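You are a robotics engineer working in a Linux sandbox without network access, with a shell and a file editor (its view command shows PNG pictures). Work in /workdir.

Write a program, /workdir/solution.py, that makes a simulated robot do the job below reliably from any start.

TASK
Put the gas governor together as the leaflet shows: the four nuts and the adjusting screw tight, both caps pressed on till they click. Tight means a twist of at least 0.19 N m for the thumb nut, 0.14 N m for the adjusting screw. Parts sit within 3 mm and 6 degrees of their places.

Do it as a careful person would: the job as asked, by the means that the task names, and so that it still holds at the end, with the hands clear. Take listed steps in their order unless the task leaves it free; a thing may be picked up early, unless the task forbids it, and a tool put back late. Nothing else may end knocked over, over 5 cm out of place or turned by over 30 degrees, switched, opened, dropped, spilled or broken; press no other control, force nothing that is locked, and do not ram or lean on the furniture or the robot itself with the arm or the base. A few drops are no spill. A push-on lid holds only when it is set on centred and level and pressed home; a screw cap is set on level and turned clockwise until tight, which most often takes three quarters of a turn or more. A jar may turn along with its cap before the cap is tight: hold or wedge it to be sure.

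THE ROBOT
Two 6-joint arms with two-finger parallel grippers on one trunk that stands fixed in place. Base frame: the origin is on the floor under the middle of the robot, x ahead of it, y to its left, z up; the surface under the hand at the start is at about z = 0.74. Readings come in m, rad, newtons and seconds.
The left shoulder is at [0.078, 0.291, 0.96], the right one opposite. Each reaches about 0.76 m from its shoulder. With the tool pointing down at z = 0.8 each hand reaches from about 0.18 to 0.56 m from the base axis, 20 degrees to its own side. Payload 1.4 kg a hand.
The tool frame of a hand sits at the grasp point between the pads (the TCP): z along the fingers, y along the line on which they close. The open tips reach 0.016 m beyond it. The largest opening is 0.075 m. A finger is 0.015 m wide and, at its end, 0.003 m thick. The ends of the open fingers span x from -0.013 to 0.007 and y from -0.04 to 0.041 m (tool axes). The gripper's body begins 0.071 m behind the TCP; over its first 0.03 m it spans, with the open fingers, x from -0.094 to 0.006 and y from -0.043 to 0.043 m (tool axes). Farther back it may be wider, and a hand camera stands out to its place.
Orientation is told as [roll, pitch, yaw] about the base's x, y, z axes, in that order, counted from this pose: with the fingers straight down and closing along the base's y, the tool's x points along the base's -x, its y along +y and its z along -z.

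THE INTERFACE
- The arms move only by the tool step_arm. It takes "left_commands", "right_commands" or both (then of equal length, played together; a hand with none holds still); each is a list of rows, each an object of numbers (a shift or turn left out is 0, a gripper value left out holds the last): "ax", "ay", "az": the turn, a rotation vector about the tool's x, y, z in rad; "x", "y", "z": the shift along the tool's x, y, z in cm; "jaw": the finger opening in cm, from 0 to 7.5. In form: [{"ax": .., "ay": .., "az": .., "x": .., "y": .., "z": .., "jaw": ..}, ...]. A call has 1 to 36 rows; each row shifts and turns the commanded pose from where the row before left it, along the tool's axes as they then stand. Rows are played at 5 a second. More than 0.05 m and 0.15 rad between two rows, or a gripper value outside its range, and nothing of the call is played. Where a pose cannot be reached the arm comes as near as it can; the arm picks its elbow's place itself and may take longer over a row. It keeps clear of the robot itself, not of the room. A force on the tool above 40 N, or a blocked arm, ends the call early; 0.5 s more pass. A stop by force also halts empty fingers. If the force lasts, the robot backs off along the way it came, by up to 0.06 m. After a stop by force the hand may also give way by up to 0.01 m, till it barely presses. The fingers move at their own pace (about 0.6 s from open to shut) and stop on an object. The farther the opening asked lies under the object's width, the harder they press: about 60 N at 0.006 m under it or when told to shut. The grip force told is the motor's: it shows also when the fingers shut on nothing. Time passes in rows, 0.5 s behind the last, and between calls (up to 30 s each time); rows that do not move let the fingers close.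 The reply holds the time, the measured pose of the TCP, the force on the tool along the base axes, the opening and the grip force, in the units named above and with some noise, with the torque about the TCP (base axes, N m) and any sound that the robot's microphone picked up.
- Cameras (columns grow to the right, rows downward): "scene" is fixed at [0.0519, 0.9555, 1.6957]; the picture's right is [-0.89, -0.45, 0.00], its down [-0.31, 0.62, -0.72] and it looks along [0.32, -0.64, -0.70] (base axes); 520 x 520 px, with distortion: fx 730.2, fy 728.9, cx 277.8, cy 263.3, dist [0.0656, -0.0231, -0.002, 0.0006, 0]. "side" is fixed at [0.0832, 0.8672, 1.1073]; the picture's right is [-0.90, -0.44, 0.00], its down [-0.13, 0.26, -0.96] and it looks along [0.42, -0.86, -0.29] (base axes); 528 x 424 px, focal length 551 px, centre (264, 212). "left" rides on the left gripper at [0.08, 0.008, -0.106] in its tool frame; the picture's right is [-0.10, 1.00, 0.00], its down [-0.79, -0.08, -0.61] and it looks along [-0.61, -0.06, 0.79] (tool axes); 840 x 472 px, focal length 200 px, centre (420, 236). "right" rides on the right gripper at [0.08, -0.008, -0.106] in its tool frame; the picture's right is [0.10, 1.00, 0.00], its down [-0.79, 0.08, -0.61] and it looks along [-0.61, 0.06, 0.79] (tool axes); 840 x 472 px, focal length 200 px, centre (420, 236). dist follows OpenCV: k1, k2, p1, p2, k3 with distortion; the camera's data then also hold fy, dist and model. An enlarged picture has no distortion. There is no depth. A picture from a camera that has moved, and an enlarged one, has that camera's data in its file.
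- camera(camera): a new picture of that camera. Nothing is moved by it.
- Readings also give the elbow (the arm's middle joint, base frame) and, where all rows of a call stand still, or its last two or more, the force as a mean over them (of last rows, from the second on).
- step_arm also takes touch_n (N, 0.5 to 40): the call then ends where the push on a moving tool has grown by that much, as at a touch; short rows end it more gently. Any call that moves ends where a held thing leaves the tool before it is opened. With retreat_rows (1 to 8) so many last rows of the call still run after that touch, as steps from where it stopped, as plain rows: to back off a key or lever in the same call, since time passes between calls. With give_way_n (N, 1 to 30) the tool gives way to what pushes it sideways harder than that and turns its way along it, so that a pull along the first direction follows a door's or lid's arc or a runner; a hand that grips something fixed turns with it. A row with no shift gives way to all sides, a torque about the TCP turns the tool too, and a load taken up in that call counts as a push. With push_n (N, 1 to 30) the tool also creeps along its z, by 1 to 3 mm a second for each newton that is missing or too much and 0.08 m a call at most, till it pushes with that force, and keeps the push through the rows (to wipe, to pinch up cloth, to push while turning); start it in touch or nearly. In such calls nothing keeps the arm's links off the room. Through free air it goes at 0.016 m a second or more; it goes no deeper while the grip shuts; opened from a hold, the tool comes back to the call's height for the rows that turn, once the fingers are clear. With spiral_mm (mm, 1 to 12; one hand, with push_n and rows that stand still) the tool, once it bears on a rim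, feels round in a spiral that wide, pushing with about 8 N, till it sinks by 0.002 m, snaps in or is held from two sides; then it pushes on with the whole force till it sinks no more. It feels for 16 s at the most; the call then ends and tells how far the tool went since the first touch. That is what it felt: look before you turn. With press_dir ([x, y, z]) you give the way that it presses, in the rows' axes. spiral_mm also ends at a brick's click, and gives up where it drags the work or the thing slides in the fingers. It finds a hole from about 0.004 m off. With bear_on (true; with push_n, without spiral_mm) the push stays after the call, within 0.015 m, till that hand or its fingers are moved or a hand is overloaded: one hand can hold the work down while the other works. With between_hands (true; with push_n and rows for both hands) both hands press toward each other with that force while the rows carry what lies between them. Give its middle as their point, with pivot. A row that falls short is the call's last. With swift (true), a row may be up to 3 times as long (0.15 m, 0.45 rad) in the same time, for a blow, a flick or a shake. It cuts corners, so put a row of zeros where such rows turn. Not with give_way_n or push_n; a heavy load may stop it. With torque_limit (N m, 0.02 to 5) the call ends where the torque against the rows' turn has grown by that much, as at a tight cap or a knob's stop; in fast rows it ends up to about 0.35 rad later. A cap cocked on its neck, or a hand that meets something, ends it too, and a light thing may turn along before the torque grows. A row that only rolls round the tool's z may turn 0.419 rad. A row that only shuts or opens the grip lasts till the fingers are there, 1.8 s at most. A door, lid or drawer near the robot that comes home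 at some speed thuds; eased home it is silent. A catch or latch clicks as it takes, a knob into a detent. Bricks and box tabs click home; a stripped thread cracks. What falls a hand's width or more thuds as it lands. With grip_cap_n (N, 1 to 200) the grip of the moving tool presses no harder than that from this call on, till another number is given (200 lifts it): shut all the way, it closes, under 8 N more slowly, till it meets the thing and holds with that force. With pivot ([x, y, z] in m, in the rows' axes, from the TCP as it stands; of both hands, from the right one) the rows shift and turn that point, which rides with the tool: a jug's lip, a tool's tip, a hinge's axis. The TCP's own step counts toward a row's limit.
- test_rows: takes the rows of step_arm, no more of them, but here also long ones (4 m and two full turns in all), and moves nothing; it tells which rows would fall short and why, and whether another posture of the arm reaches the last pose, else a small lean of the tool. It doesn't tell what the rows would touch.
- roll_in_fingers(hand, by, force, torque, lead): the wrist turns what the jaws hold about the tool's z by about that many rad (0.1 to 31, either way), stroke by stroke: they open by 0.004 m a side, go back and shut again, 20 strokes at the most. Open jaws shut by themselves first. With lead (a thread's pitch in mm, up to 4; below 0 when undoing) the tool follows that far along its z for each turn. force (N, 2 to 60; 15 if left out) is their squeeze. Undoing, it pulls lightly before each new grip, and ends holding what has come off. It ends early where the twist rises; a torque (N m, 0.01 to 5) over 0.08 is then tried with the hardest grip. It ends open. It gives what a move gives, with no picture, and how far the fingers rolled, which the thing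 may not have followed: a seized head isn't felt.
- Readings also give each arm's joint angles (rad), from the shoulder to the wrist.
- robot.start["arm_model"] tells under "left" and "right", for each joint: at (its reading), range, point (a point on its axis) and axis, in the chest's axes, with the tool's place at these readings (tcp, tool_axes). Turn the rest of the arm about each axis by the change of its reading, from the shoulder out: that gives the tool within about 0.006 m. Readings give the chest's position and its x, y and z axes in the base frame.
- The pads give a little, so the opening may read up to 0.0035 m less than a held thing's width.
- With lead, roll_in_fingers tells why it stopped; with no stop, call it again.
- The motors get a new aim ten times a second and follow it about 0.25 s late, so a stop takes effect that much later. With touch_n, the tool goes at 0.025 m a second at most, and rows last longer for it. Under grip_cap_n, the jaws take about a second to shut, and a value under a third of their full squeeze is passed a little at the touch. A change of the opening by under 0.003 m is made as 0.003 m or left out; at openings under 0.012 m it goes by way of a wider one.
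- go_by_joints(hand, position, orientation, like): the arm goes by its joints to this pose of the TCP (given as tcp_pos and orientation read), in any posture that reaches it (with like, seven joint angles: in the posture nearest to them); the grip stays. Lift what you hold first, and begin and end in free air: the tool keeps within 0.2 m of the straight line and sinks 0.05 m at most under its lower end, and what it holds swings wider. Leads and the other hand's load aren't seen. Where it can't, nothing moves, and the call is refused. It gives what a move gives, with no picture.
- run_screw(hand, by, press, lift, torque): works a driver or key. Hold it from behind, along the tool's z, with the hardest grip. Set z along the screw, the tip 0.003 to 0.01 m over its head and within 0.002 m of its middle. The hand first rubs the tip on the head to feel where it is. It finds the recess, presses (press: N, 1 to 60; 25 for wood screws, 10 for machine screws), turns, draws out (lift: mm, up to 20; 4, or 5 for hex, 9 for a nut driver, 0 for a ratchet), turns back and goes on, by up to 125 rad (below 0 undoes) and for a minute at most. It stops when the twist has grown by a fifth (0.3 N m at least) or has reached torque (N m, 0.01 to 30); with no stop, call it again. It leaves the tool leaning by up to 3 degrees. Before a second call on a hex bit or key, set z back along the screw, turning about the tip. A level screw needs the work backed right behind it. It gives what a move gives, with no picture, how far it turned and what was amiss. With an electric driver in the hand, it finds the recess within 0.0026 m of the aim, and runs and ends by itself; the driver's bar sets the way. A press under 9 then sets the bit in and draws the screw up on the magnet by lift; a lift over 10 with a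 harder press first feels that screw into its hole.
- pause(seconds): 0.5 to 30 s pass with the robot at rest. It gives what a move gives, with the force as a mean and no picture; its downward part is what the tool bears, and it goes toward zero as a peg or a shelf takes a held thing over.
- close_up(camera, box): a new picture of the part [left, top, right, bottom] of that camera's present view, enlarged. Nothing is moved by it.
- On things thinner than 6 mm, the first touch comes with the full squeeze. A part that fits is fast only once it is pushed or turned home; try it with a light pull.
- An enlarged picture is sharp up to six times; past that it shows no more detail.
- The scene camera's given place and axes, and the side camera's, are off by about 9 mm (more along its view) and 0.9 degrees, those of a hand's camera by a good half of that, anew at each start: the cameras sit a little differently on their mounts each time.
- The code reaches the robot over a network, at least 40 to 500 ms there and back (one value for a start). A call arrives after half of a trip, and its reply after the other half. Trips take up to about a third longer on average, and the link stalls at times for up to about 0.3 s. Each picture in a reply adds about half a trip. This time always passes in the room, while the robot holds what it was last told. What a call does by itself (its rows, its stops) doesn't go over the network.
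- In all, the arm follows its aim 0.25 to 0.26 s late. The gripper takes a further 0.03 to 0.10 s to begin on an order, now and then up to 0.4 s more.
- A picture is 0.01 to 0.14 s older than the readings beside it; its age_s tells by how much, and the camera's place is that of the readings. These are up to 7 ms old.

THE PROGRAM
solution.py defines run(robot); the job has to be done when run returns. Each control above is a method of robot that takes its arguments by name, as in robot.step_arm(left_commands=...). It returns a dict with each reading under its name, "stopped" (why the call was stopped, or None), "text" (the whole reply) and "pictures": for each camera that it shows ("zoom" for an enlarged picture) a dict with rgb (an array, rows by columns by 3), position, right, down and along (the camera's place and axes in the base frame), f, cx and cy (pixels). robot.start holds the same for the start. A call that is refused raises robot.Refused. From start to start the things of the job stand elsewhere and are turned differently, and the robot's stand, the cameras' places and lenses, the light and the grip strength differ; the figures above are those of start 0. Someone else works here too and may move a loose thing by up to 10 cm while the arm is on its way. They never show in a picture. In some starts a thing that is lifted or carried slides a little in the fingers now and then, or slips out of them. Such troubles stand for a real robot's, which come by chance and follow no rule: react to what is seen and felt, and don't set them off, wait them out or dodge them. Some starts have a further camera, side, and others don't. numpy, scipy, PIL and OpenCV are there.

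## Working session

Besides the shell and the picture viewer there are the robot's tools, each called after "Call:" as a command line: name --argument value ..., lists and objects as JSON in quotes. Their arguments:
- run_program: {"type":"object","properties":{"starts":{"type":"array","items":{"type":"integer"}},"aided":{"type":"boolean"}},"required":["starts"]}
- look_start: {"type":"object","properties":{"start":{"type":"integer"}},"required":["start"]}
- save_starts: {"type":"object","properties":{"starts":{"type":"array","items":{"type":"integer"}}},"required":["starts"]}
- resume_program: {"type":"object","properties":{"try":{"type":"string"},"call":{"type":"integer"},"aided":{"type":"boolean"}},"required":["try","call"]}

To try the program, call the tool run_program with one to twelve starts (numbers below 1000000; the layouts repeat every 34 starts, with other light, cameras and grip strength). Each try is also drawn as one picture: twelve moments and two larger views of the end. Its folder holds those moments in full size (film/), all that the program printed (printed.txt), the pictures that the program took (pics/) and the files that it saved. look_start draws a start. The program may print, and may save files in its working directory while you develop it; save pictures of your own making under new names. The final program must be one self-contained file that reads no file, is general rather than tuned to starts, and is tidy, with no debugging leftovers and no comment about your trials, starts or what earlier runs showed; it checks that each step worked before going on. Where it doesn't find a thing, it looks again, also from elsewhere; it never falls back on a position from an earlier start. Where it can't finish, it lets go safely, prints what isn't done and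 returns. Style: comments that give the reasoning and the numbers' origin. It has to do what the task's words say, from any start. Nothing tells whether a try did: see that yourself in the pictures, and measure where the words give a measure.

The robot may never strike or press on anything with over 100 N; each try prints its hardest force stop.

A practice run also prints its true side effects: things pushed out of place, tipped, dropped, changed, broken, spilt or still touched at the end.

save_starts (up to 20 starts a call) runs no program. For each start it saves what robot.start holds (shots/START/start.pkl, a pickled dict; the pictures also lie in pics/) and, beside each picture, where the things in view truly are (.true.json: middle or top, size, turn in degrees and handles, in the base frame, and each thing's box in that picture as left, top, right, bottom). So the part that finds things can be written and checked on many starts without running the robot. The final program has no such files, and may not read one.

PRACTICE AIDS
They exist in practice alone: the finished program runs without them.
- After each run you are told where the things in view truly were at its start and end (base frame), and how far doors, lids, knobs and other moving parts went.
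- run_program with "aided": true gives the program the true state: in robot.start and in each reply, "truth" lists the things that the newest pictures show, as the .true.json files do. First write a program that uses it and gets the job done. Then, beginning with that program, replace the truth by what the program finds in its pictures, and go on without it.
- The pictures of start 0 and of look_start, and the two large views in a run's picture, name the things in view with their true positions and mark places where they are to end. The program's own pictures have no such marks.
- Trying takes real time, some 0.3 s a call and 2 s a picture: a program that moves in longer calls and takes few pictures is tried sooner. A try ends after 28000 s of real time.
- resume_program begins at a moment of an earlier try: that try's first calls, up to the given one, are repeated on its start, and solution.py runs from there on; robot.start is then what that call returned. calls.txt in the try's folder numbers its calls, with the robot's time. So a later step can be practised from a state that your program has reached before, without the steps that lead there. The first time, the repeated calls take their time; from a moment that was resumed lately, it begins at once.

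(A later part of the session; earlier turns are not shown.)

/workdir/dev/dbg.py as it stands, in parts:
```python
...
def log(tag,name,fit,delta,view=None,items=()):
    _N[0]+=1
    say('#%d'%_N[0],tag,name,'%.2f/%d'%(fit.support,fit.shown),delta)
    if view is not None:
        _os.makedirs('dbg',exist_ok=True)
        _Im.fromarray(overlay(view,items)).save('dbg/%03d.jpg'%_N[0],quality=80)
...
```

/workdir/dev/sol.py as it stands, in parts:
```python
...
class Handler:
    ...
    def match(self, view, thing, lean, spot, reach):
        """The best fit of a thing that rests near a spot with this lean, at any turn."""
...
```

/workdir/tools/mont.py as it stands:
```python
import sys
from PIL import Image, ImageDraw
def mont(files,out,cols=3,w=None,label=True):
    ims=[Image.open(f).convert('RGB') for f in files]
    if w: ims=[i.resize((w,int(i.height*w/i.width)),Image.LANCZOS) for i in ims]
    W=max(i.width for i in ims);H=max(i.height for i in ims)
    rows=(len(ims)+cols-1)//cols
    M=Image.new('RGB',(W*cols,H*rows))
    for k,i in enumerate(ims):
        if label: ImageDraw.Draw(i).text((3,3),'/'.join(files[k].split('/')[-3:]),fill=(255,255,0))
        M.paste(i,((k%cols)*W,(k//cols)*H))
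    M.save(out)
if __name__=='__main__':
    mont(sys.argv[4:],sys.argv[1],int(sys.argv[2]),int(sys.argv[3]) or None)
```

```bash
cd /workdir && grep -l "passed its limit" runs/0[4-7]*_start*/log.txt; echo; grep -l "leant" runs/0[3-7]*_start*/log.txt; echo; sed -n 296,330p runs/074_start190/log.txt | grep -v "stops so far" | cut -c1-200; python3 tools/rep.py 073 | cut -c1-400; sed -n 1,269p src/20_shapes.py | grep -n "class Gripper" 
```

```text
runs/074_start190/log.txt

runs/045_start0/log.txt
runs/070_start173/log.txt
runs/074_start192/log.txt

#161 inspect spring 0.65/60 [-11.27  -0.76  -2.60  -1.29 -23.19   1.70]
t1650 l lower p [642.82 254.84 768.49] F [-1.40 -0.30  4.40] w22.6 g21 stopped in row 5 (left hand): the force on the tool changed 
#162 observe spring 0.43/136 [ 0.36  1.84 -1.58  0.00]
STEP spring 1654.3
shift spring [654.51 256.69] [470.00 250.00] 0 0 left 37
#163 observe spring 0.55/136 [-2.04 -0.12 -2.30  0.00]
#164 observe spring 0.56/136 [ 0.32 -0.18  0.89  0.00]
t1670 l lower p [646.31 256.86 777.97] F [-1.30  0.50  0.40] w35.5 g0 
t1671 l lower p [646.18 256.96 774.74] F [-1.70  0.90  0.60] w35.5 g0 
t1674 l shut p [647.50 257.47 775.62] F [-3.80  0.70  0.60] w22.6 g23 
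198 | TROUBLE the diaphragm is not where it was 523.4 | DONE 2372.2 real 1738 {'filter ring': 2}
204 | tilt0 | DONE 2049.4 real 1695 {}
205 | TROUBLE the thumb nut is not where it was 900.2 | DONE 2399.4 real 1849 {}
206 | tilt0 | slid body [ 4 -1  1  0  4  1] | TROUBLE the thumb nut is not where it was 1198.7 | DONE 2347.6 real 1812 {'thumb nut': 8}
207 | tilt0 | TROUBLE the diaphragm does not sit right 534.1 | DONE 2235.3 real 1704 {'caught': 5}
208 | STOP t287 stopped in row 3 (left hand): the held thing left the tool; the commanded p | TROUBLE the valve spindle is not in the fingers 287.7 | slid diaphragm [-1  0  4  0  0  0] | STOP t1107 stopped in row 5 (left hand): the held thing left the tool; the commanded  | TROUBLE the thumb nut is not in the fingers 1107.9 | DONE 1959.3 real 1642 {}
209 | tilt30 | DONE 2135.0 real 1710 {}
210 | tilt0 | slid cover [ 0  0  1  0  0 -5] | DONE 1830.8 real 1522 {}
211 | STOP t606 stopped in row 4 (left hand): the held thing left the tool; the commanded p | TROUBLE the cover is not in the fingers 606.6 | >> t1255 heard: thud | STOP t1255 stopped in row 9 (left hand): the held thing left the tool; the commanded  | TROUBLE the thumb nut is not in the fingers 1256.0 | >> t1415 heard: thud | STOP t1415 stopped in row 5 (left hand): the held thing left the tool; 
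212 | tilt0 | >> t585 heard: thud | STOP t585 stopped in row 5 (left hand): the held thing left the tool; the commanded p | TROUBLE the spring is not in the fingers 586.6 | slid spring [-2  0  1  0 -6  0] | DONE 2329.8 real 1787 {'test point cap': 2}
213 | TROUBLE the diaphragm is not where it was 237.0 | tilt0 | TROUBLE the spring has moved 627.8 | STOP t1299 stopped in row 5 (right hand): the held thing left the tool; the commanded | TROUBLE the thumb nut is not in the fingers 1300.3 | DONE 2096.9 real 1668 {}
214 | tilt12 | DONE 2167.9 real 1733 {}
low: [('cal', 'right', 0.29), ('ins', 'spring', 0.41), ('obs', 'body', 0.36), ('obs', 'diaphragm', 0.02), ('obs', 'spring', 0.34), ('obs', 'thumb nut', 0.03), ('spo', 'body', 0.26)]
202:class Gripper:
```

```bash
cd /workdir && sed -n '/^class Gripper/,$p' src/20_shapes.py; cat src/10_geometry.py | sed -n 1,117p; ls runs/074_start190/dbg | sed -n 1,3p; ls runs/074_start192/pics | sed -n 1,5p
```

```text
class Gripper:
    """The hand in the tool frame: two triangular plates, straight on the camera's side, and their slide."""

    TIP = 16.0
    THICKNESS = [0, 27, 61, 70], [2.7, 7.6, 20.6, 23]  # of a finger, by the height over its tip
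    BACK = [0, 21, 46, 58, 66], [6.5, 22.4, 46.4, 64, 94]  # how far it reaches along -x there
    size, height = 86.0, -100.0  # a ball of this radius, half that far up, holds all that the camera sees of it

    def __init__(self, opening):
        self.half = opening / 2

    def outline(self):
        drawn = Shape(45, 0)
        for side in (1, -1):
            outer = [(6.19, 2.64, 15.04), (5.72, 7.61, -11.46), (6.81, 20.6, -44.97)]
            inner = [(5.2, 0.19, 16.05), (-6.25, 0.17, 16.14), (-22.37, 0.18, -4.73), (-46.57, 2.15, -29.54)]
            apex = [(5.69, 1.0, 15.65), (5.69, 2.0, 15.65)]
            for chain, spacing in ((outer, 2.0), (inner, 2.5), (apex, 0.25)):
                points = [(x, side * (self.half + y), z) for x, y, z in chain]
                    drawn.line(a, b, spacing)
        return drawn

    def contains(self, points, margin=0.6):
        x, out, up = points[..., 0], abs(points[..., 1]) - self.half, self.TIP - points[..., 2]
        finger = ((up > -margin) & (out > 0.4 - margin) & (out < np.interp(up, *self.THICKNESS) + margin)
                  & (x < 6.3 + margin) & (x > -np.interp(up, *self.BACK) - margin))
        return finger | (up > 69 - margin) & (out < max(23, 45 - self.half) + margin) & (x < 8 + margin)

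    def hull(self):
        """Points on the fingers, the slide, the wrist and the camera with its rod."""
        points = []
        for up in (0, 5, 10, 16, 23, 31, 40, 49, 58, 66):
            back, thickness = np.interp(up, *self.BACK), np.interp(up, *self.THICKNESS)
            points += [(x, side * (self.half + out), self.TIP - up) for side in (1, -1) for out in (0, thickness)
                       for x in np.linspace(-back, 6, int(back / 12) + 3)]
        points += [(x, y, -68) for x in np.linspace(-94, 8, 8) for y in np.linspace(-48, 48, 7)]
        points += [(-44 + 50 * math.cos(a), 50 * math.sin(a), z) for a in np.arange(8) * math.pi / 4
                   for z in (-110, -170)]
        points += [(x, y, -112 + z) for x, z in ((20, 10), (45, 10), (65, 0), (76, 16), (87, 23), (98, 12), (109, 0))
                   for y in (-26, -9, 9, 26)]
        return np.array(points, float)

    def blocks(self):
        """The convex pieces that hide the view from the hand's camera: each finger, and all behind them."""
        points = self.hull()
        fingers = points[points[:, 2] > -60]
        slide = [(x, y, z) for x, z in ((8, -52), (-100, -48), (-100, -150), (8, -130)) for y in (-62, 62)]
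        return fingers[fingers[:, 1] > 0], fingers[fingers[:, 1] < 0], np.array(slide, float)


# Two corners of the beam that carries the arms, and the arms' upright axes on it. It may overhang the bench.
BEAM = np.array([[-60.0, -440.0, 798.0], [160.0, 440.0, 858.0]])
BASES = {'left': np.array([60.0, 300.0]), 'right': np.array([60.0, -300.0])}


def off_robot(points):
    """The least room that points have beside or above the beam, and beside the arms' feet of 60 mm radius."""
    points = np.c_[points[:, 0], abs(points[:, 1]), points[:, 2]]
    beyond = points - BEAM[1]
    beam = np.linalg.norm(np.maximum(beyond, 0), axis=1) + np.minimum(beyond.max(1), 0)
    return min(beam.min(), np.linalg.norm(points[:, :2] - BASES['left'], axis=1).min() - 60)


def behind_beam(eye, points, margin=0.0):
    """Which points the beam hides from an eye."""
    low, high = ((corner - eye) / (points - eye + 1e-9) for corner in (BEAM[0] - margin, BEAM[1] + margin))
    return np.maximum(np.minimum(low, high).max(-1), 0) < np.minimum(np.maximum(low, high).min(-1), 1)
"""Puts the gas governor together as its leaflet shows.

The arms' readings are some degrees off and the fits leave under a millimetre, so everything is done by
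sight: outlines of the parts are fitted to the pictures of the hands' cameras. The program

1. finds the body, and calibrates both arms by looking at it from several sides;
2. maps the bench and finds the other parts;
3. moves the body, if need be, to where the hands can turn all four nuts;
4. fetches each part in turn, measures it in the fingers and the governor under it, sets it in, and checks it
   by sight, height, twist or click.

A part that was moved, has slipped or has toppled is looked for and taken again.
"""
import itertools
import math
from contextlib import contextmanager
from functools import cached_property

import cv2
import numpy as np
from scipy import ndimage
from scipy.optimize import least_squares

# Lengths are in mm and angles in rad throughout; the robot's m and cm are converted in Arm.
TABLE = 740.0  # height of the bench, from the task
UP = np.array([0.0, 0.0, 1.0])


class Trouble(Exception):
    """A step did not work out."""


# ---------------------------------------------------------------- rigid motions

def rotation(vector):
    return cv2.Rodrigues(np.asarray(vector, float))[0]


def rotvec(matrix):
    """Rotation vector of a matrix; OpenCV's own rounds small turns off to zero."""
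    axis = 0.5 * np.array([matrix[2, 1] - matrix[1, 2], matrix[0, 2] - matrix[2, 0], matrix[1, 0] - matrix[0, 1]])
    sine, cosine = np.linalg.norm(axis), 0.5 * (np.trace(matrix) - 1)
    if cosine < -0.9:
        return cv2.Rodrigues(np.ascontiguousarray(matrix))[0].ravel()
    return axis * (math.atan2(sine, cosine) / sine if sine > 1e-9 else 1.0)


def about_z(angle):
    return rotation([0, 0, angle])


def unit(v):
    v = np.asarray(v, float)
    return v / (np.linalg.norm(v, axis=-1, keepdims=True) + 1e-12)


def wrap(angle, period=2 * math.pi):
    return (angle + period / 2) % period - period / 2


def circle(radius, n=24):
    angles = np.arange(n) * 2 * math.pi / n
    return radius * np.c_[np.cos(angles), np.sin(angles), np.zeros(n)]


def orthonormal(matrix):
    u, _, v = np.linalg.svd(np.array(matrix, float))
    return u @ v


class Pose:
    """A frame: axes R (columns) and origin t. `a @ b` chains frames or maps points."""

    def __init__(self, t=(0, 0, 0), R=None):
        self.t = np.array(t, float)
        self.R = np.eye(3) if R is None else np.array(R, float)

    def __matmul__(self, other):
        if isinstance(other, Pose):
            return Pose(self.R @ other.t + self.t, self.R @ other.R)
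        return np.asarray(other, float) @ self.R.T + self.t

    def inv(self):
        return Pose(-self.R.T @ self.t, self.R.T)

    def moved(self, shift):
        return Pose(self.t + shift, self.R)

    def raised(self, height):
        return self.moved(UP * height)

    @property
    def yaw(self):
        return math.atan2(self.R[1, 0] - self.R[0, 1], self.R[0, 0] + self.R[1, 1])

    @property
    def azimuth(self):
        """The way that its z leans."""
        return math.atan2(self.R[1, 2], self.R[0, 2])

    @property
    def lean(self):
        return math.acos(np.clip(self.R[2, 2], -1, 1))


def standing(xy, yaw=0.0):
    return Pose([xy[0], xy[1], TABLE], about_z(yaw))


def pointing_down(heading, tilt=0.0):
    """Tool axes with the camera looking along `heading`, the fingers leaning that way by `tilt`."""
    return about_z(heading) @ rotation([0, -tilt, 0]) @ np.diag([-1.0, 1.0, -1.0])


def heading_of(tool):
    return math.atan2(-tool.R[0, 1], tool.R[1, 1])

016.jpg
017.jpg
018.jpg
000_left.json
000_left.png
000_right.json
000_right.png
000_scene.json
```

```bash
cd /workdir && python3 tools/mont.py /tmp/m1.png 2 700 runs/074_start190/dbg/158.jpg runs/074_start190/dbg/159.jpg runs/074_start190/dbg/160.jpg runs/074_start190/dbg/161.jpg; grep -n "leant" runs/070_start173/log.txt | head -3 | cut -c1-200; grep -n -B12 -m1 "leant" runs/070_start173/log.txt | cut -c1-200
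```

```text
149:  >> t902 the right forearm leant on something, up to 19 N
157:  >> t911 the right forearm leant on something, up to 22 N
165:  >> t920 the right forearm leant on something, up to 22 N
137-DROP thumb nut body aim [318  83] true ([291, -22, 746], 180, 'gap 124') 760.9
138-#64 examine valve spindle 0.13/85 [ 469.65 -102.57  739.80    0.12    0.76    0.77]
139-#65 examine thumb nut 0.75/200 [289.48 -19.70 753.83 179.56   0.60   0.75]
140-surveyed 854.6 [('filter ring', [267.0, 290.0]), ('valve spindle', [392.0, 480.0]), ('diaphragm', [537.0, 481.0]), ('spring', [410.0, 370.0]), ('spring button', [238.0, 425.0]), ('thumb nut', [345
141-STEP thumb nut 854.6
142-shift thumb nut [289.46 -19.75] [276.60 -13.87] 180 103 right 46
143-#66 observe thumb nut 0.57/185 [  -2.53   -0.08   -1.11 -169.26]
144-#67 observe thumb nut 0.56/178 [ -0.26   0.29   0.05 117.31]
145-t877 r lower p [289.86 -28.58 757.56] F [0.10 0.50 1.00] w36.1 g0 
146-t884 r shut p [289.04 -26.63 757.34] F [-0.20  0.20 -0.80] w22.8 g27 
147-#68 inspect thumb nut 0.59/135 [-0.36  0.10  1.04 -0.41  0.02  0.42]
148-#69 inspect thumb nut 0.60/134 [ 0.07  0.07  0.18  0.52  0.90 -0.55]
149:  >> t902 the right forearm leant on something, up to 19 N
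```

View /tmp/m1.png

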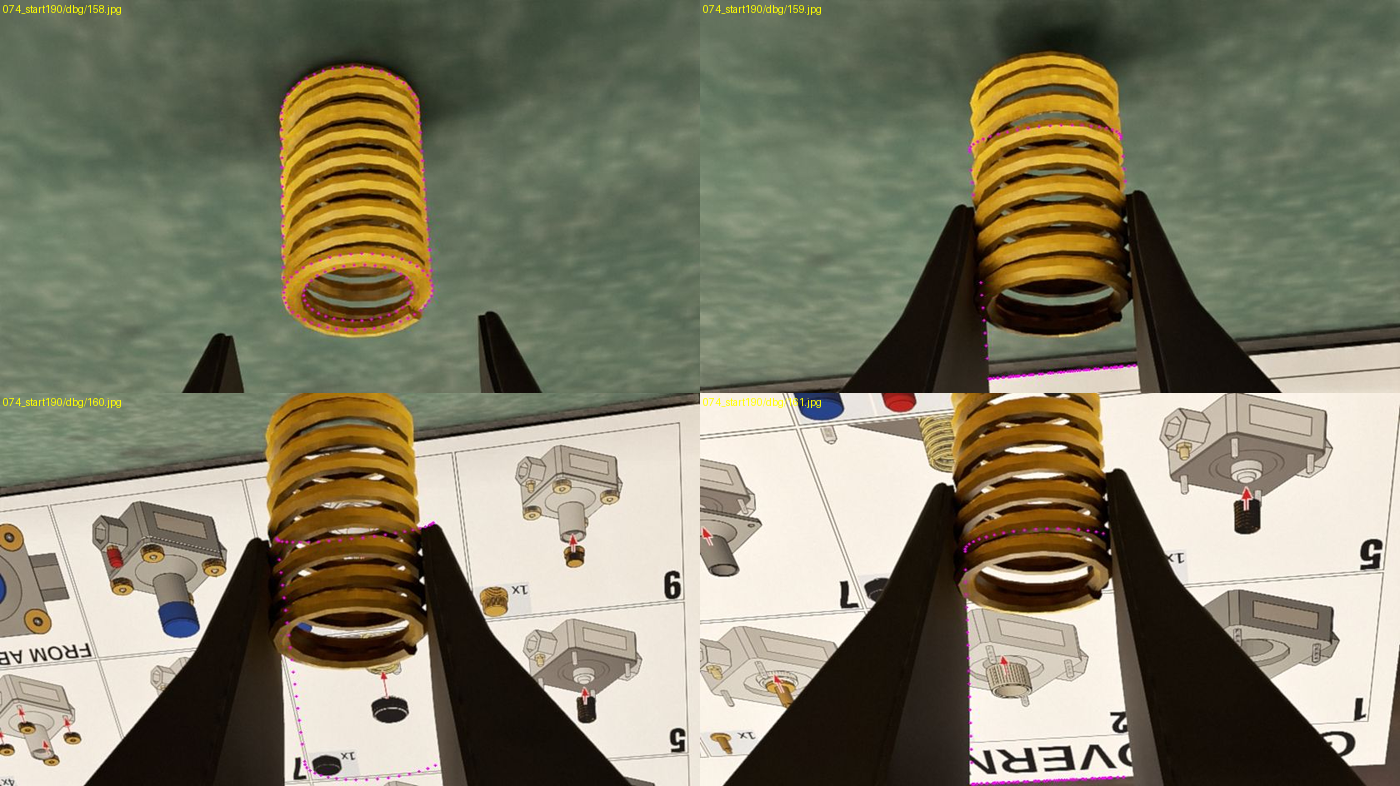

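```bash
cd /workdir && cat src/30_fitting.py; cat tools/slips.py | head -40
```

```text
# ---------------------------------------------------------------- fitting shapes to pictures

def camera_of(picture):
    return Pose(1000 * np.array(picture['position']), orthonormal([picture[k] for k in ('right', 'down', 'along')]).T)


class View:
    """A picture, with the camera's frame (x right, y down, z ahead) as well as it is known."""

    def __init__(self, picture, camera, blockers=()):
        self.rgb, self.camera, self.blockers = picture['rgb'], camera, list(blockers)
        self.f = picture['f']
        self.centre = np.array([picture['cx'], picture['cy']]) - 0.5
        self.size = np.array(self.rgb.shape[1::-1])
        self._smooth = None

    @property
    def smooth(self):
        """Lightly smoothed, with dark tones lifted, so that black parts show against black fingers."""
        if self._smooth is None:
            blurred = cv2.GaussianBlur(self.rgb.astype(np.float32), (0, 0), 0.9)
            self._smooth = 255 * ((blurred + 8) / 263) ** np.float32(0.7)
        return self._smooth

    @property
    def tones(self):
        """Per pixel, as logarithms that exposure leaves alone: green excess, red over blue, and brightness."""
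        r, g, b = np.log(cv2.GaussianBlur(self.rgb.astype(np.float32), (0, 0), 0.7) + 6).transpose(2, 0, 1)
        return np.dstack([g - (r + b) / 2, (r - b) / 2, (r + g + b) / 3])

    def project(self, points):
        seen = self.camera.inv() @ points
        return seen[..., :2] / np.maximum(seen[..., 2:], 1.0) * self.f + self.centre

    def covered(self, *clouds):
        """The pixels that the convex hulls of these sets of points cover."""
        mask = np.zeros(self.rgb.shape[:2], np.uint8)
        for points in clouds:
            cv2.fillConvexPoly(mask, cv2.convexHull(np.round(self.project(points)).astype(np.int32)), 1)
        return mask > 0

    def blot(self, solid, pose):
        """Paints over a solid with the colours round it, so that its edges cannot pass for another's."""
        mask = ndimage.binary_dilation(self.covered(pose @ solid.blocks()[0]), iterations=4)
        self.rgb = self.rgb[tuple(ndimage.distance_transform_edt(mask, return_distances=False, return_indices=True))]

    def within(self, pixels, border=3):
        return np.all((pixels > border) & (pixels < self.size - 1 - border), -1)

    def scale(self, point):
        """Pixels per mm at a point."""
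        return self.f / max((self.camera.inv() @ point)[2], 1.0)

    def unhidden(self, points, solids):
        """Walks along each line of sight where it passes a solid, to see if that is in the way."""
        rays = self.camera.t - points
        length = np.linalg.norm(rays, axis=1)[:, None]
        rays = rays / length
        clear = ~behind_beam(self.camera.t, points)
        for solid, pose in solids:
            centre = pose @ [0, 0, solid.height / 2]
            size = solid.size
            passing = ((centre - points) * rays).sum(1)[:, None]
            near = clear & (np.linalg.norm(points + passing * rays - centre, axis=1) < size)
            steps = np.c_[np.tile(np.arange(0.7, 8, 0.6), (near.sum(), 1)),
                          np.clip(passing[near] + np.arange(-size, size, 1.6), 0.7, length[near])]
            path = points[near, None] + rays[near, None] * steps[..., None]
            clear[near] = ~solid.contains(pose.inv() @ path).any(1)
        return clear

    def visible_edges(self, shape, pose, others=()):
        points, directions = shape.outline(pose.inv() @ self.camera.t)
        solids = ([(shape, pose)] if shape.solids else []) + list(others) + self.blockers
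        keep = self.unhidden(pose @ points, solids)
        return points[keep], directions[keep]

    def edge_pixels(self, pose, points, directions):
        """The pixels of edge points, and the edges' normals there."""
        pixels = self.project(pose @ points)
        along = unit(self.project(pose @ (points + 0.05 * directions)) - pixels)
        return pixels, along[:, ::-1] * [1, -1]

    def crossings(self, pixels, normals, reach):
        """Where the colour steps along each normal (px), and how surely each step is an edge (0 to 1)."""
        s = np.arange(-reach - 1, reach + 1.01, 0.5)
        line = pixels[:, None] + normals[:, None] * s[:, None]
        profile = 0
        for aside in (-2, -1, 0, 1, 2):
            spots = (line + aside * (normals[:, ::-1] * [1, -1])[:, None]).astype(np.float32)
            profile = profile + cv2.remap(self.smooth, spots[..., 0], spots[..., 1], cv2.INTER_CUBIC,
                                          borderMode=cv2.BORDER_REPLICATE) / 5
        slope = np.linalg.norm(profile[:, 2:] - profile[:, :-2], axis=2)
        before, here, after = slope[:, :-2], slope[:, 1:-1], slope[:, 2:]
        offsets = s[2:-2] + 0.25 * np.clip((before - after) / np.minimum(before - 2 * here + after, -1e-6), -1, 1)
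        # The mat's grain gives slopes of up to 4 grey levels a pixel, real edges 8 and more.
        return offsets, np.where((here >= before) & (here >= after), here ** 2 / (here ** 2 + 6.0 ** 2), 0)


class Fit:
    def __init__(self, pose, support, shown):
        self.pose = pose
        self.support = support  # how much of the outline that should show was found, 0 to 1
        self.shown = shown  # number of edge points that should show

    @property
    def merit(self):
        """For comparing different outlines: a short one is easily found in a part of a longer one."""
        return self.support * self.shown ** 0.25 * (self.shown > 35)


def edge_field(view, centre, half, shrink):
    """Edge directions round a pixel as doubled-angle vectors, so that a dot product compares them."""
    n = int(half / shrink)
    to_picture = np.array([[shrink, 0, centre[0] - n * shrink], [0, shrink, centre[1] - n * shrink]], float)
    source = view.smooth if shrink < 1.3 else cv2.GaussianBlur(view.smooth, (0, 0), 0.45 * shrink)
    patch = cv2.warpAffine(source, to_picture, (2 * n + 1, 2 * n + 1), borderMode=cv2.BORDER_REPLICATE,
                           flags=cv2.INTER_LINEAR | cv2.WARP_INVERSE_MAP)
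    gx, gy = cv2.Sobel(patch, -1, 1, 0) / 8, cv2.Sobel(patch, -1, 0, 1) / 8
    energy = (gx * gx + gy * gy).sum(2) + (7.0 + 1.5 * shrink) ** 2
    field = np.dstack([(gx * gx - gy * gy).sum(2) / energy, (2 * gx * gy).sum(2) / energy])
    return cv2.GaussianBlur(field.astype(np.float32), (0, 0), 0.7), n


def search(view, shape, pose, reach, others=(), yaws=(0.0,), ranges=(1.0,), keep=1):
    """Slides the outline over the picture, by up to `reach` mm, turned by `yaws` and moved along the
    line of sight by the factors `ranges`. Returns the best few poses."""
    middle = pose @ [0, 0, shape.height / 2]
    scale, centre = view.scale(middle), view.project(middle)
    shrink = max(1.0, scale * max(shape.radius, reach / 2, 18) / 45)
    slide = int(reach * scale / shrink) + 1
    field, n = edge_field(view, centre, 1.9 * shape.size * scale / min(ranges) + (slide + 2) * shrink, shrink)
    planes = np.ascontiguousarray(field.transpose(2, 0, 1))
    windows = np.lib.stride_tricks.sliding_window_view(planes, (2 * slide + 1,) * 2, (1, 2))
    found = []
    for yaw in yaws:
        turned = Pose(middle, about_z(yaw)) @ pose.moved(-middle)
        points, directions = view.visible_edges(shape, turned, others)
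        stride = len(points) // 160 + 1
        for factor in ranges if len(points) > 10 else ():
            trial = turned.moved((middle - view.camera.t) * (factor - 1))
            pixels, normals = view.edge_pixels(trial, points[::stride], directions[::stride])
            cells = np.clip(np.round((pixels - centre) / shrink).astype(int) + n - slide, 0, 2 * (n - slide))
            score = np.zeros((2 * slide + 1,) * 2, np.float32)
            for (u, v), (a, b) in zip(cells, normals):
                score += windows[0, v, u] * np.float32(a * a - b * b) + windows[1, v, u] * np.float32(2 * a * b)
            v, u = np.unravel_index(score.argmax(), score.shape)
            shift = view.camera.R @ np.array([u - slide, v - slide, 0]) * shrink * factor / scale
            found.append((score[v, u] / len(cells), trial.moved(shift)))
    return [pose for _, pose in sorted(found, key=lambda item: -item[0])[:keep]]


def refine(view, shape, pose, sigmas, others=(), prior=None, reach=2.0):
    """Pulls the outline onto the picture's edges within `reach` mm. `sigmas` tell how far the pose may
    be from `prior`: shifts and turns along its own axes, about the shape's middle."""
    middle = Pose([0, 0, shape.height / 2])
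    prior = (prior or pose) @ middle
    stiffness = np.diag(1 / np.square(sigmas))
    scale = view.scale(pose @ middle.t)
    fine = max(0.6, 0.12 * scale)  # px: the meshes' facets stray about 0.1 mm from true circles
    start = max(reach * scale, 3.0)
    for span, widths in ((start, [start / 2, start / 3, start / 5]), (4 * fine, [2 * fine, 1.4 * fine, fine, fine])):
        points, directions = view.visible_edges(shape, pose, others)
        pixels, normals = view.edge_pixels(pose, points, directions)
        keep = view.within(pixels)
        if keep.sum() < 12:
            return Fit(pose, 0.0, 0)
        points, pixels, normals = points[keep], pixels[keep], normals[keep]
        offsets, sureness = view.crossings(pixels, normals, span)
        rows = np.arange(len(points))
        for width in np.maximum(widths, fine):
            def across(p):
                return ((view.project(p @ points) - pixels) * normals).sum(1)

            def nudged(d):
                return pose @ middle @ Pose(d[:3], rotation(d[3:])) @ middle.inv()
            now = across(pose)
            misses = offsets - now[:, None]
            pull = sureness * np.exp(-0.5 * (misses / width) ** 2)
            best = pull.argmax(1)
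            miss, pull = misses[rows, best], pull[rows, best]
            # Neighbouring points err alike, hence a doubt of 1.5 widths for each of them.
            weight = pull / (1.5 * width) ** 2
            slopes = np.array([(across(nudged(d)) - now) / 1e-4 for d in 1e-4 * np.eye(6)]).T
            astray = (pose @ middle).inv() @ prior
            information = slopes.T @ (slopes * weight[:, None]) + stiffness
            step = np.linalg.solve(information, slopes.T @ (weight * miss)
                                   + stiffness @ np.r_[astray.t, rotvec(astray.R)])
            pose = nudged(step)
    return Fit(pose, float(pull.mean()), len(points))


def locate(view, shape, pose, reach, sigmas, others=(), yaws=(0.0,), ranges=(1.0,), keep=2, level=False):
    """The best fit of a shape that is expected near `pose`, and at about that height if `level`."""
    fits = [Fit(pose, 0.0, 0)]
    for start in search(view, shape, pose, reach, others, yaws, ranges, keep):
        sight = start.t - view.camera.t
        prior = start.moved(sight * (pose.t[2] - start.t[2]) / sight[2]) if level else start
        fits.append(refine(view, shape, start, sigmas, others, prior, max(1.2, shape.radius / 25)))
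    return max(fits, key=lambda fit: fit.support)
import glob,re,ast,numpy as np,sys
for f in sorted(glob.glob('/workdir/runs/0[5-9]*_start*/log.txt')):
    L=open(f).read().split('\n');out=[]
    for i,l in enumerate(L):
        m=re.match(r'TROUBLE the (.*) is not in the fingers',l)
        if not m: continue
        nm=m[1];st=[x for x in L[max(0,i-4):i] if 'STOP' in x];row=re.search(r'row (\d+)',st[-1])[1] if st else '-'
        before=[x for x in L[:i] if x.startswith('t') and ' shut ' in x]
        p0=np.array(re.search(r'p \[(.*?)\]',before[-1])[1].split(),float)[:2] if before else np.zeros(2)
        res='?'
        for j in range(i+1,len(L)):
            if L[j].startswith(('STEP','FAILED')): break
            e=re.match(r'#\d+ examine '+nm+r' ([\d.]+)/\d+ \[(.*)\]',L[j])
            if e and float(e[1])>.45: v=np.array(e[2].split(),float);res=v
            if L[j].startswith('surveyed'):
                T=dict(ast.literal_eval(L[j].split(' ',2)[2]));b=T['body']
                if not isinstance(res,str) and b: res='lean%d d%d from%d path%d'%(res[3],np.linalg.norm(res[:2]-b),np.linalg.norm(res[:2]-p0),np.linalg.norm(p0-b));break
            if re.match(r'#\d+ (caught|sight)',L[j]): res='gov?';break
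        out.append(f'{nm[:9]} r{row} {res}')
    if out: print(f.split('/')[-2],'OK' if any(l.startswith('DONE') for l in L) else 'FAIL',' | '.join(out))
```

```bash
cd /workdir && cat > tools/bigins.py <<'E'
import re,sys,glob,numpy as np
rows=[]
for f in sorted(glob.glob('runs/0[5-9]*_start*/log.txt')):
    for l in open(f):
        m=re.match(r'#(\d+) inspect (.*?) ([\d.]+)/(\d+) \[(.*)\]',l)
        if m:
            v=np.array(m[5].split(),float)
            if len(v)==6: rows.append((f.split('/')[1],int(m[1]),m[2],float(m[3]),int(m[4]),v))
print(len(rows))
for r in rows:
    v=r[5]
    if r[3]>.35 and (np.linalg.norm(v[:3])>5 or np.linalg.norm(v[3:5])>7): print(r[0],r[1],r[2],r[3],r[4],np.round(v).astype(int))
E
python3 tools/bigins.py
```

```text
6201
055_start85 85 valve spindle 0.61 68 [-11   0   1   0   2   0]
055_start85 123 spring 0.52 122 [ 2 -1 10  1 -1  0]
059_start141 37 thumb nut 0.58 89 [-3  0  2  0 13  0]
059_start149 77 adjusting screw 0.55 122 [ 0  0 -1 -2  7 -1]
060_start114 46 body 0.7 342 [-3  0  4  1 -4  1]
061_start114 4 body 0.44 341 [-4  0  2  0 -4  1]
061_start114 34 body 0.41 369 [-4 -3  4  2 -3  2]
062_start148 43 body 0.56 389 [-3  0  7  3 -8  0]
063_start20 80 spring 0.58 113 [ 0  0 -5  0 21  0]
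063_start30 197 thumb nut 0.63 120 [-1 -1  7 -2  0  0]
067_start170 39 body 0.47 363 [6 0 4 1 6 0]
067_start186 39 body 0.6 419 [-3  0  5 -1 -7  0]
067_start186 44 filter ring 0.75 141 [ 2  0  7  0 -2  0]
069_start175 32 body 0.48 435 [-1 -1  8  2 -5  0]
069_start181 91 diaphragm 0.57 287 [ 1  0  1 -1 10  0]
069_start181 154 cover 0.75 332 [-10   0  -1   0 -12  -2]
069_start190 78 spring 0.65 109 [  1   1 -16   1  20  -1]
069_start190 79 spring 0.48 111 [ -1  -1  16   0 -16   0]
070_start170 136 adjusting screw 0.56 102 [ 1  0 -1  3 -7  2]
070_start176 172 spring 0.36 77 [  1   1 -13   0  20   0]
070_start177 62 test point cap 0.43 52 [-5  1  2  1 21  1]
070_start178 128 spring 0.52 56 [ 6 -5 -3  0 15  0]
070_start178 129 spring 0.62 49 [-11   0   4   0 -24   0]
071_start193 37 body 0.78 336 [ 8 -1  2  0  9  2]
071_start199 123 cover 0.79 349 [ 1  1 10 -1  1 -1]
071_start200 32 body 0.71 388 [ 5  0  2 -1  5  2]
071_start201 182 thumb nut 0.56 186 [ 4 -2  5  0  2  0]
074_start183 32 body 0.76 378 [ 5 -1  2  0  5  2]
074_start184 146 spring 0.67 76 [ 4  0 -6  0  5  0]
074_start186 97 thumb nut 0.44 91 [ 1 10 15  1  0 -2]
074_start186 207 thumb nut 0.51 118 [ 0  0 10 -1 -3  0]
074_start190 159 spring 0.82 109 [ -2   0 -11   1  19  -1]
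074_start190 160 spring 0.47 57 [-4  2 -9  0 16  0]
074_start190 161 spring 0.65 60 [-11  -1  -3  -1 -23   2]
074_start198 270 spring 0.4 79 [ 1  2  0  0 21 -2]
```

```bash
cd /workdir && python3 tools/mont.py /tmp/m1.png 3 520 runs/063_start20/dbg/080.jpg runs/069_start190/dbg/078.jpg runs/070_start176/dbg/172.jpg runs/070_start178/dbg/128.jpg runs/074_start198/dbg/270.jpg runs/070_start177/dbg/062.jpg runs/059_start141/dbg/037.jpg runs/074_start184/dbg/146.jpg runs/074_start186/dbg/097.jpg runs/055_start85/dbg/085.jpg runs/055_start85/dbg/123.jpg runs/069_start181/dbg/154.jpg; cat dev/dbg.py | head -80; grep -n "spring\b" -A12 src/20_shapes.py | sed -n 1,50p
```

```text
import pickle as _pk, time as _time, os as _os, traceback as _tb
from PIL import Image as _Im
np.set_printoptions(precision=2,suppress=True,linewidth=170,floatmode='fixed')
NAMES={'governor body':'body','governor cover':'cover'}
def overlay(view,items):
    im=view.rgb.copy()
    for shape,pose,*others in items:
        pts,_=view.visible_edges(shape,pose,others[0] if others else ())
        for u,w in view.project(pose@pts):
            if abs(u)<3000 and abs(w)<3000: cv2.circle(im,(int(round(u*8)),int(round(w*8))),9,(255,0,255),-1,cv2.LINE_AA,3)
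    return im
_N=[0];_LOG=[None];_T={};_H=[None]
def say(*a):
    if _LOG[0] is None: _LOG[0]=open('log.txt','w',buffering=1)
    print(*a,file=_LOG[0])
def log(tag,name,fit,delta,view=None,items=()):
    _N[0]+=1
    say('#%d'%_N[0],tag,name,'%.2f/%d'%(fit.support,fit.shown),delta)
    if view is not None:
        _os.makedirs('dbg',exist_ok=True)
        _Im.fromarray(overlay(view,items)).save('dbg/%03d.jpg'%_N[0],quality=80)
def rd(a,tag=''):
    r=a.link.reply
    say('t%.0f'%r['time_s'],a.name[0],tag,'p',a.pose.t,'F',a.reading('wrist_force'),'w%.1f g%.0f'%(a.opening,a.reading('grasp_force')),(r['stopped'] or '')[:60])
_call=Link.call
def _logged(self,control,**a):
    r=_call(self,control,**a)
    for l in r['text'].split('\n'):
        if not l.startswith(('time_s','left','right','chest','stopped')) and l.strip() and 'mean' not in l: say('  >> t%.0f'%r['time_s'],l[:200])
    if r['stopped'] and 'changed by as much' not in r['stopped']: say('  STOP t%.0f'%r['time_s'],r['stopped'][:200])
    return r
Link.call=_logged
def truth_now(H):
    if 'truth' not in H.link.robot.start: return []
    T=H.link.robot.camera(camera=(H.active or H.arms[0]).name)['truth']
    return [dict(t,name=NAMES.get(t['name'],t['name'])) for t in T]
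def check(H,step):
    T=truth_now(H);b=[t for t in T if t['name']=='body'] or [t for t in T if t['name']=='cover']
    if not b: return
    b=b[0];P=standing(np.array(b['centre'][:2])*1000,math.radians(b['yaw']))
    c=[(P.inv()@[*np.array(t['centre'][:2])*1000,1000*t['foot_top_z'][0]],t) for t in T if t['name']==step.name]
    if not c: return say('TRUE',step.name,'hidden')
    p,t=min(c,key=lambda c:np.linalg.norm(c[0][:2]-step.at))
    say('TRUE',step.name,np.round(p-[*step.at,0]),'seat',step.seat,'tilt',t['tilt'],'rel %.0f'%math.degrees(wrap(math.radians(t['yaw']-b['yaw']))),'body',P.t[:2],b['yaw'])
def check_survey(H):
    say('surveyed',H.link.reply['time_s'],[(t.name,t.pose and np.round(t.pose.t[:2]).tolist()) for t in H.bench.things])
def dump(H):
    link=H.link;_os.makedirs('state',exist_ok=True)
    st=dict(arms=[(a.mount.t,a.mount.R,a.error,a.lens) for a in H.arms],things=[(t.name,t.pose and (t.pose.t,t.pose.R)) for t in H.bench.things],
        maps=(H.bench.on_mat.astype('f2'),H.bench.unblocked.astype('f2')),active=H.active and H.active.name,steps=[(s.placed,s.turned) for s in H.steps],t=link.reply['time_s'])
    _pk.dump(st,open('state/%04d.pkl'%link.reply['time_s'],'wb'))
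def restore(robot):
    import zlib,base64
    D=_pk.loads(zlib.decompress(base64.b64decode(STATES[min(STATES,key=lambda t:abs(t-robot.start['time_s']))])))
    H=Assembler.__new__(Assembler);H.link=Link(robot);H.bench=Bench();H.reserved=[];H.arms=[]
    for name,(t,R,e,lens) in zip(('left','right'),D['arms']):
        a=Arm.__new__(Arm);a.link,a.name,a.side=H.link,name,1 if name=='left' else -1
        a.base=np.array([60.,300.*a.side]);a.mount=Pose(t,R);a.error=np.array(e);a.lens=lens;a.grasp=None;H.arms.append(a)
    H.active={'left':H.arms[0],'right':H.arms[1],None:None}[D['active']]
    H.bench.things=[Thing(n,p and Pose(*p)) for n,p in D['things']];b=H.bench.body=[t for t in H.bench.things if t.name=='body'][0]
    H.bench.on_mat,H.bench.unblocked=[cv2.resize(m.astype('f4')*2,None,fx=3,fy=3)[1:,1:][:430,:760] for m in D['maps']];H.bench.free|=H.bench.unblocked>0
    S=leaflet();k=len(S)-len(D['steps']);H.steps=S[k:]
    for s in S[:k]: b.shape=b.shape.plus(SHAPES[s.name],(*s.at,s.seat))
    H.done=S[:k]
    for s,(p,t) in zip(H.steps,D['steps']): s.placed,s.turned=p,t
    H.note(H.steps[0],H.steps[0].placed)
    H.calibrate=lambda:None;H.link.call('pause',seconds=.5)
    return H
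187:    'spring': Shape(12, 38).turned([(11.55, 1.7), (11.55, 36.3)], bore=8.5),
188:    'spring button': Shape(13, 15).turned([(8, 0), (8, 5), (13, 5), (13, 13), (11.5, 15)],
189-                                          no_edge=(0, 1)).underside((6.8, 0)),
190-    'cover': Shape(67, 71, math.pi / 2).plate(50, 6, hole=3.3, hollow=lambda r, z: r < 15).turned(
191-        [(34.8, 6), (17.85, 20.7), (17.85, 70.5)], bore=14.3),
192-    'thumb nut': Shape(12.6, 13).turned(
193-        [(6.5, 0), (6.5, 3), (11.6, 3), (12.6, 4.3), (12.6, 11.5), (12.1, 12.25), (11.75, 13)], bore=4.1,
194-        no_edge=(1, 2, 4)).ring(3.28, 12).underside((3.28, 1), (4.1, 0), (7.1, 0.6), (11.9, 3)),
195-    'adjusting screw': Shape(14.4, 25).turned([(13, 0), (14.4, 1.4), (14.4, 10.9), (12.6, 10.9), (12.6, 23),
196-                                               (12.15, 23.9), (11, 25)], no_edge=(3, 4)),
197-    'dust cap': Shape(21.6, 27).turned([(21.55, 0), (21.55, 25.4), (20, 27)]).underside((19.9, 0)),
198-    'test point cap': Shape(7.5, 18).turned([(7.5, 0.3), (7.5, 16), (6, 18)]).underside((5.1, 0)),
199-}
200-
```

View /tmp/m1.png

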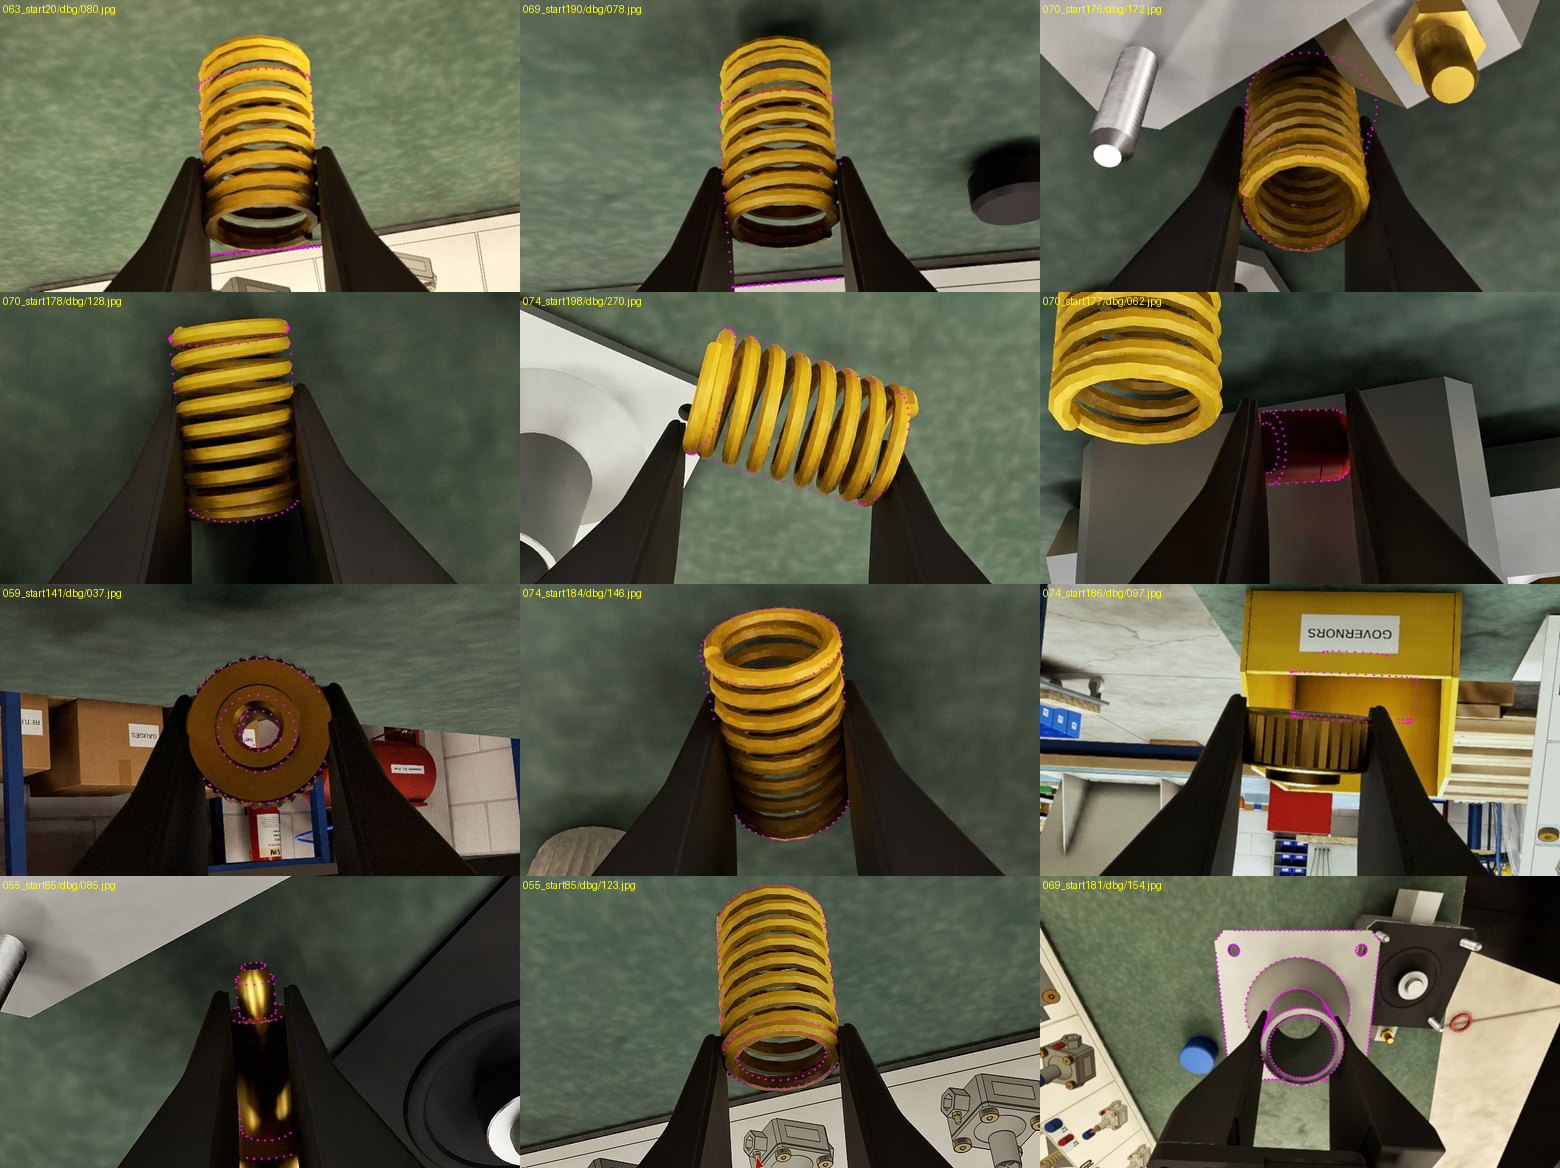

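```bash
cd /workdir && grep -n " 9[89][0-9]\.[0-9] s" runs/074_start192/calls.txt | head -20; ls runs/074_start192/pics | wc -l; ls runs/074_start192/pics | tail -4; cat runs/074_start192/pics/$(ls runs/074_start192/pics | grep json | tail -1); echo; cat dev/views.py | head -40; grep -n "TRUE cover\|surveyed" runs/070_start173/log.txt | tail -3 | cut -c1-700; grep -n " 8[89][0-9]\.[0-9] s\| 90[0-9]\.[0-9] s" runs/070_start173/calls.txt | head -30 | tr '\n' ';'
```

```text
739:739 981.1 s step_arm
740:740 983.2 s step_arm
741:741 984.4 s pause
742:742 984.5 s camera
743:743 986.1 s step_arm
744:744 987.2 s pause
745:745 987.3 s close_up
746:746 987.6 s close_up
747:747 988.9 s step_arm
748:748 990.0 s pause
749:749 990.2 s close_up
750:750 990.5 s close_up
751:751 993.1 s step_arm
752:752 994.5 s step_arm
753:753 995.5 s step_arm
754:754 996.4 s step_arm
755:755 997.3 s step_arm
756:756 998.3 s step_arm
757:757 999.9 s step_arm
1136
995_right.json
995_right.png
998_right.json
998_right.png
{"position": [0.2645, -0.282, 1.0744], "right": [-0.2546, 0.9664, 0.0353], "down": [0.7955, 0.1887, 0.5758], "along": [0.5497, 0.1746, -0.8169], "f": 200.3, "cx": 420.0, "cy": 236.0, "age_s": 0.044}
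"""rebuilds the views of logged examines"""
from sol import *
import glob,re,json,pickle,os
from PIL import Image
np.set_printoptions(precision=2,suppress=True,linewidth=170,floatmode='fixed')
class R: pass
def handler(run,t=1e9):
    r=R();r.start=pickle.load(open('/workdir/shots/0/start.pkl','rb'));H=Assembler(r)
    F=sorted(glob.glob(f'/workdir/runs/{run}/state/*.pkl'));f=([f for f in F if int(f[-8:-4])<=t] or F[:1])[-1];D=pickle.load(open(f,'rb'))
    for a,(tt,Rm,e,l) in zip(H.arms,D['arms']): a.mount0=a.mount;a.mount=Pose(tt,Rm);a.error=e
    H.bench.things=[Thing(n,p and Pose(*p)) for n,p in D['things']];b=H.bench.body=[t for t in H.bench.things if t.name=='body'][0]
    H.bench.on_mat,H.bench.unblocked=[m.astype(float) for m in D['maps']]
    for st in H.steps[:-len(D['steps'])]: b.shape=b.shape.plus(st.shape,(*st.at,st.seat))
    H.steps=H.steps[-len(D['steps']):]
    return H
def view_of(H,f,arm,opening=75):
    p=json.load(open(f[:-3]+'json'));p['rgb']=np.array(Image.open(f).convert('RGB'))
    read=camera_of(p)@arm.mount0.inv()
    return View(p,arm.camera(read,arm.error),[(Gripper(opening),arm.corrected(read,arm.error))])
_T={}
def thumbs(run):
    c=f'/tmp/th_{run}.pkl'
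    if not os.path.exists(c):
        F=sorted(glob.glob(f'/workdir/runs/{run}/pics/*_zoom.png'),key=lambda f:int(os.path.basename(f).split('_')[0]))
        pickle.dump((F,np.array([np.array(Image.open(f).convert('L').resize((24,14),Image.BOX)) for f in F],'f4')),open(c,'wb'))
    return pickle.load(open(c,'rb'))
def logged(run,n,H,pos):
    im=Image.open(f'/workdir/runs/{run}/dbg/%03d.jpg'%n);F,T=thumbs(run)
    f=F[abs(T-np.array(im.convert('L').resize((24,14),Image.BOX),'f4')).mean((1,2)).argmin()]
    r,g,b=np.array(im).astype(int).transpose(2,0,1);mag=np.argwhere((r>190)&(b>190)&(g<110))[:,::-1]
    c=(mag.min(0)+mag.max(0))/2 if len(mag) else np.array([420,236])
    return min((view_of(H,f,a) for a in H.arms),key=lambda v:np.linalg.norm(v.project(np.array(pos)+[0,0,8])-c))
def examines(run):
    t=0
    for l in open(f'/workdir/runs/{run}/log.txt'):
        if l.startswith(('STEP','TROUBLE')): t=float(l.split()[-1])
        m=re.match(r'#(\d+) examine ([a-z ]+) ([\d.]+)/(\d+) \[(.*)\]',l)
        if m: yield int(m[1]),m[2],float(m[3]),[float(x) for x in m[5].split()],t
1188:surveyed 1935.5 [('filter ring', [267.0, 290.0]), ('valve spindle', [392.0, 480.0]), ('diaphragm', [537.0, 481.0]), ('spring', [410.0, 370.0]), ('spring button', [238.0, 425.0]), ('thumb nut', [345.0, -48.0]), ('thumb nut', [387.0, 14.0]), ('thumb nut', [521.0, 189.0]), ('adjusting screw', [282.0, -163.0]), ('dust cap', [458.0, -99.0]), ('test point cap', [485.0, 355.0]), ('body', [330.0, 179.0]), ('thumb nut', None)]
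1349:surveyed 2092.3 [('filter ring', [267.0, 290.0]), ('valve spindle', [392.0, 480.0]), ('diaphragm', [537.0, 481.0]), ('spring', [410.0, 370.0]), ('spring button', [238.0, 425.0]), ('thumb nut', [345.0, -48.0]), ('thumb nut', [521.0, 189.0]), ('adjusting screw', [282.0, -163.0]), ('dust cap', [458.0, -99.0]), ('test point cap', [485.0, 355.0]), ('body', [330.0, 179.0]), ('thumb nut', [448.0, 220.0])]
1690:surveyed 2399.3 [('filter ring', [267.0, 290.0]), ('valve spindle', [392.0, 480.0]), ('diaphragm', [537.0, 481.0]), ('spring', [410.0, 370.0]), ('spring button', [238.0, 425.0]), ('thumb nut', [345.0, -48.0]), ('thumb nut', [521.0, 189.0]), ('adjusting screw', [282.0, -163.0]), ('dust cap', [458.0, -99.0]), ('test point cap', [485.0, 355.0]), ('body', [330.0, 179.0]), ('thumb nut', [299.0, 78.0])]
529:529 880.8 s step_arm;530:530 882.0 s step_arm;531:531 883.9 s step_arm;532:532 885.7 s step_arm;533:533 887.2 s pause;534:534 887.7 s close_up;535:535 890.0 s step_arm;536:536 894.7 s step_arm;537:537 896.0 s step_arm;538:538 897.6 s pause;539:539 898.1 s camera;540:540 899.0 s close_up;541:541 901.6 s step_arm;542:542 903.1 s pause;543:543 905.3 s step_arm;544:544 906.8 s pause;545:545 907.4 s camera;546:546 908.2 s close_up;
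```

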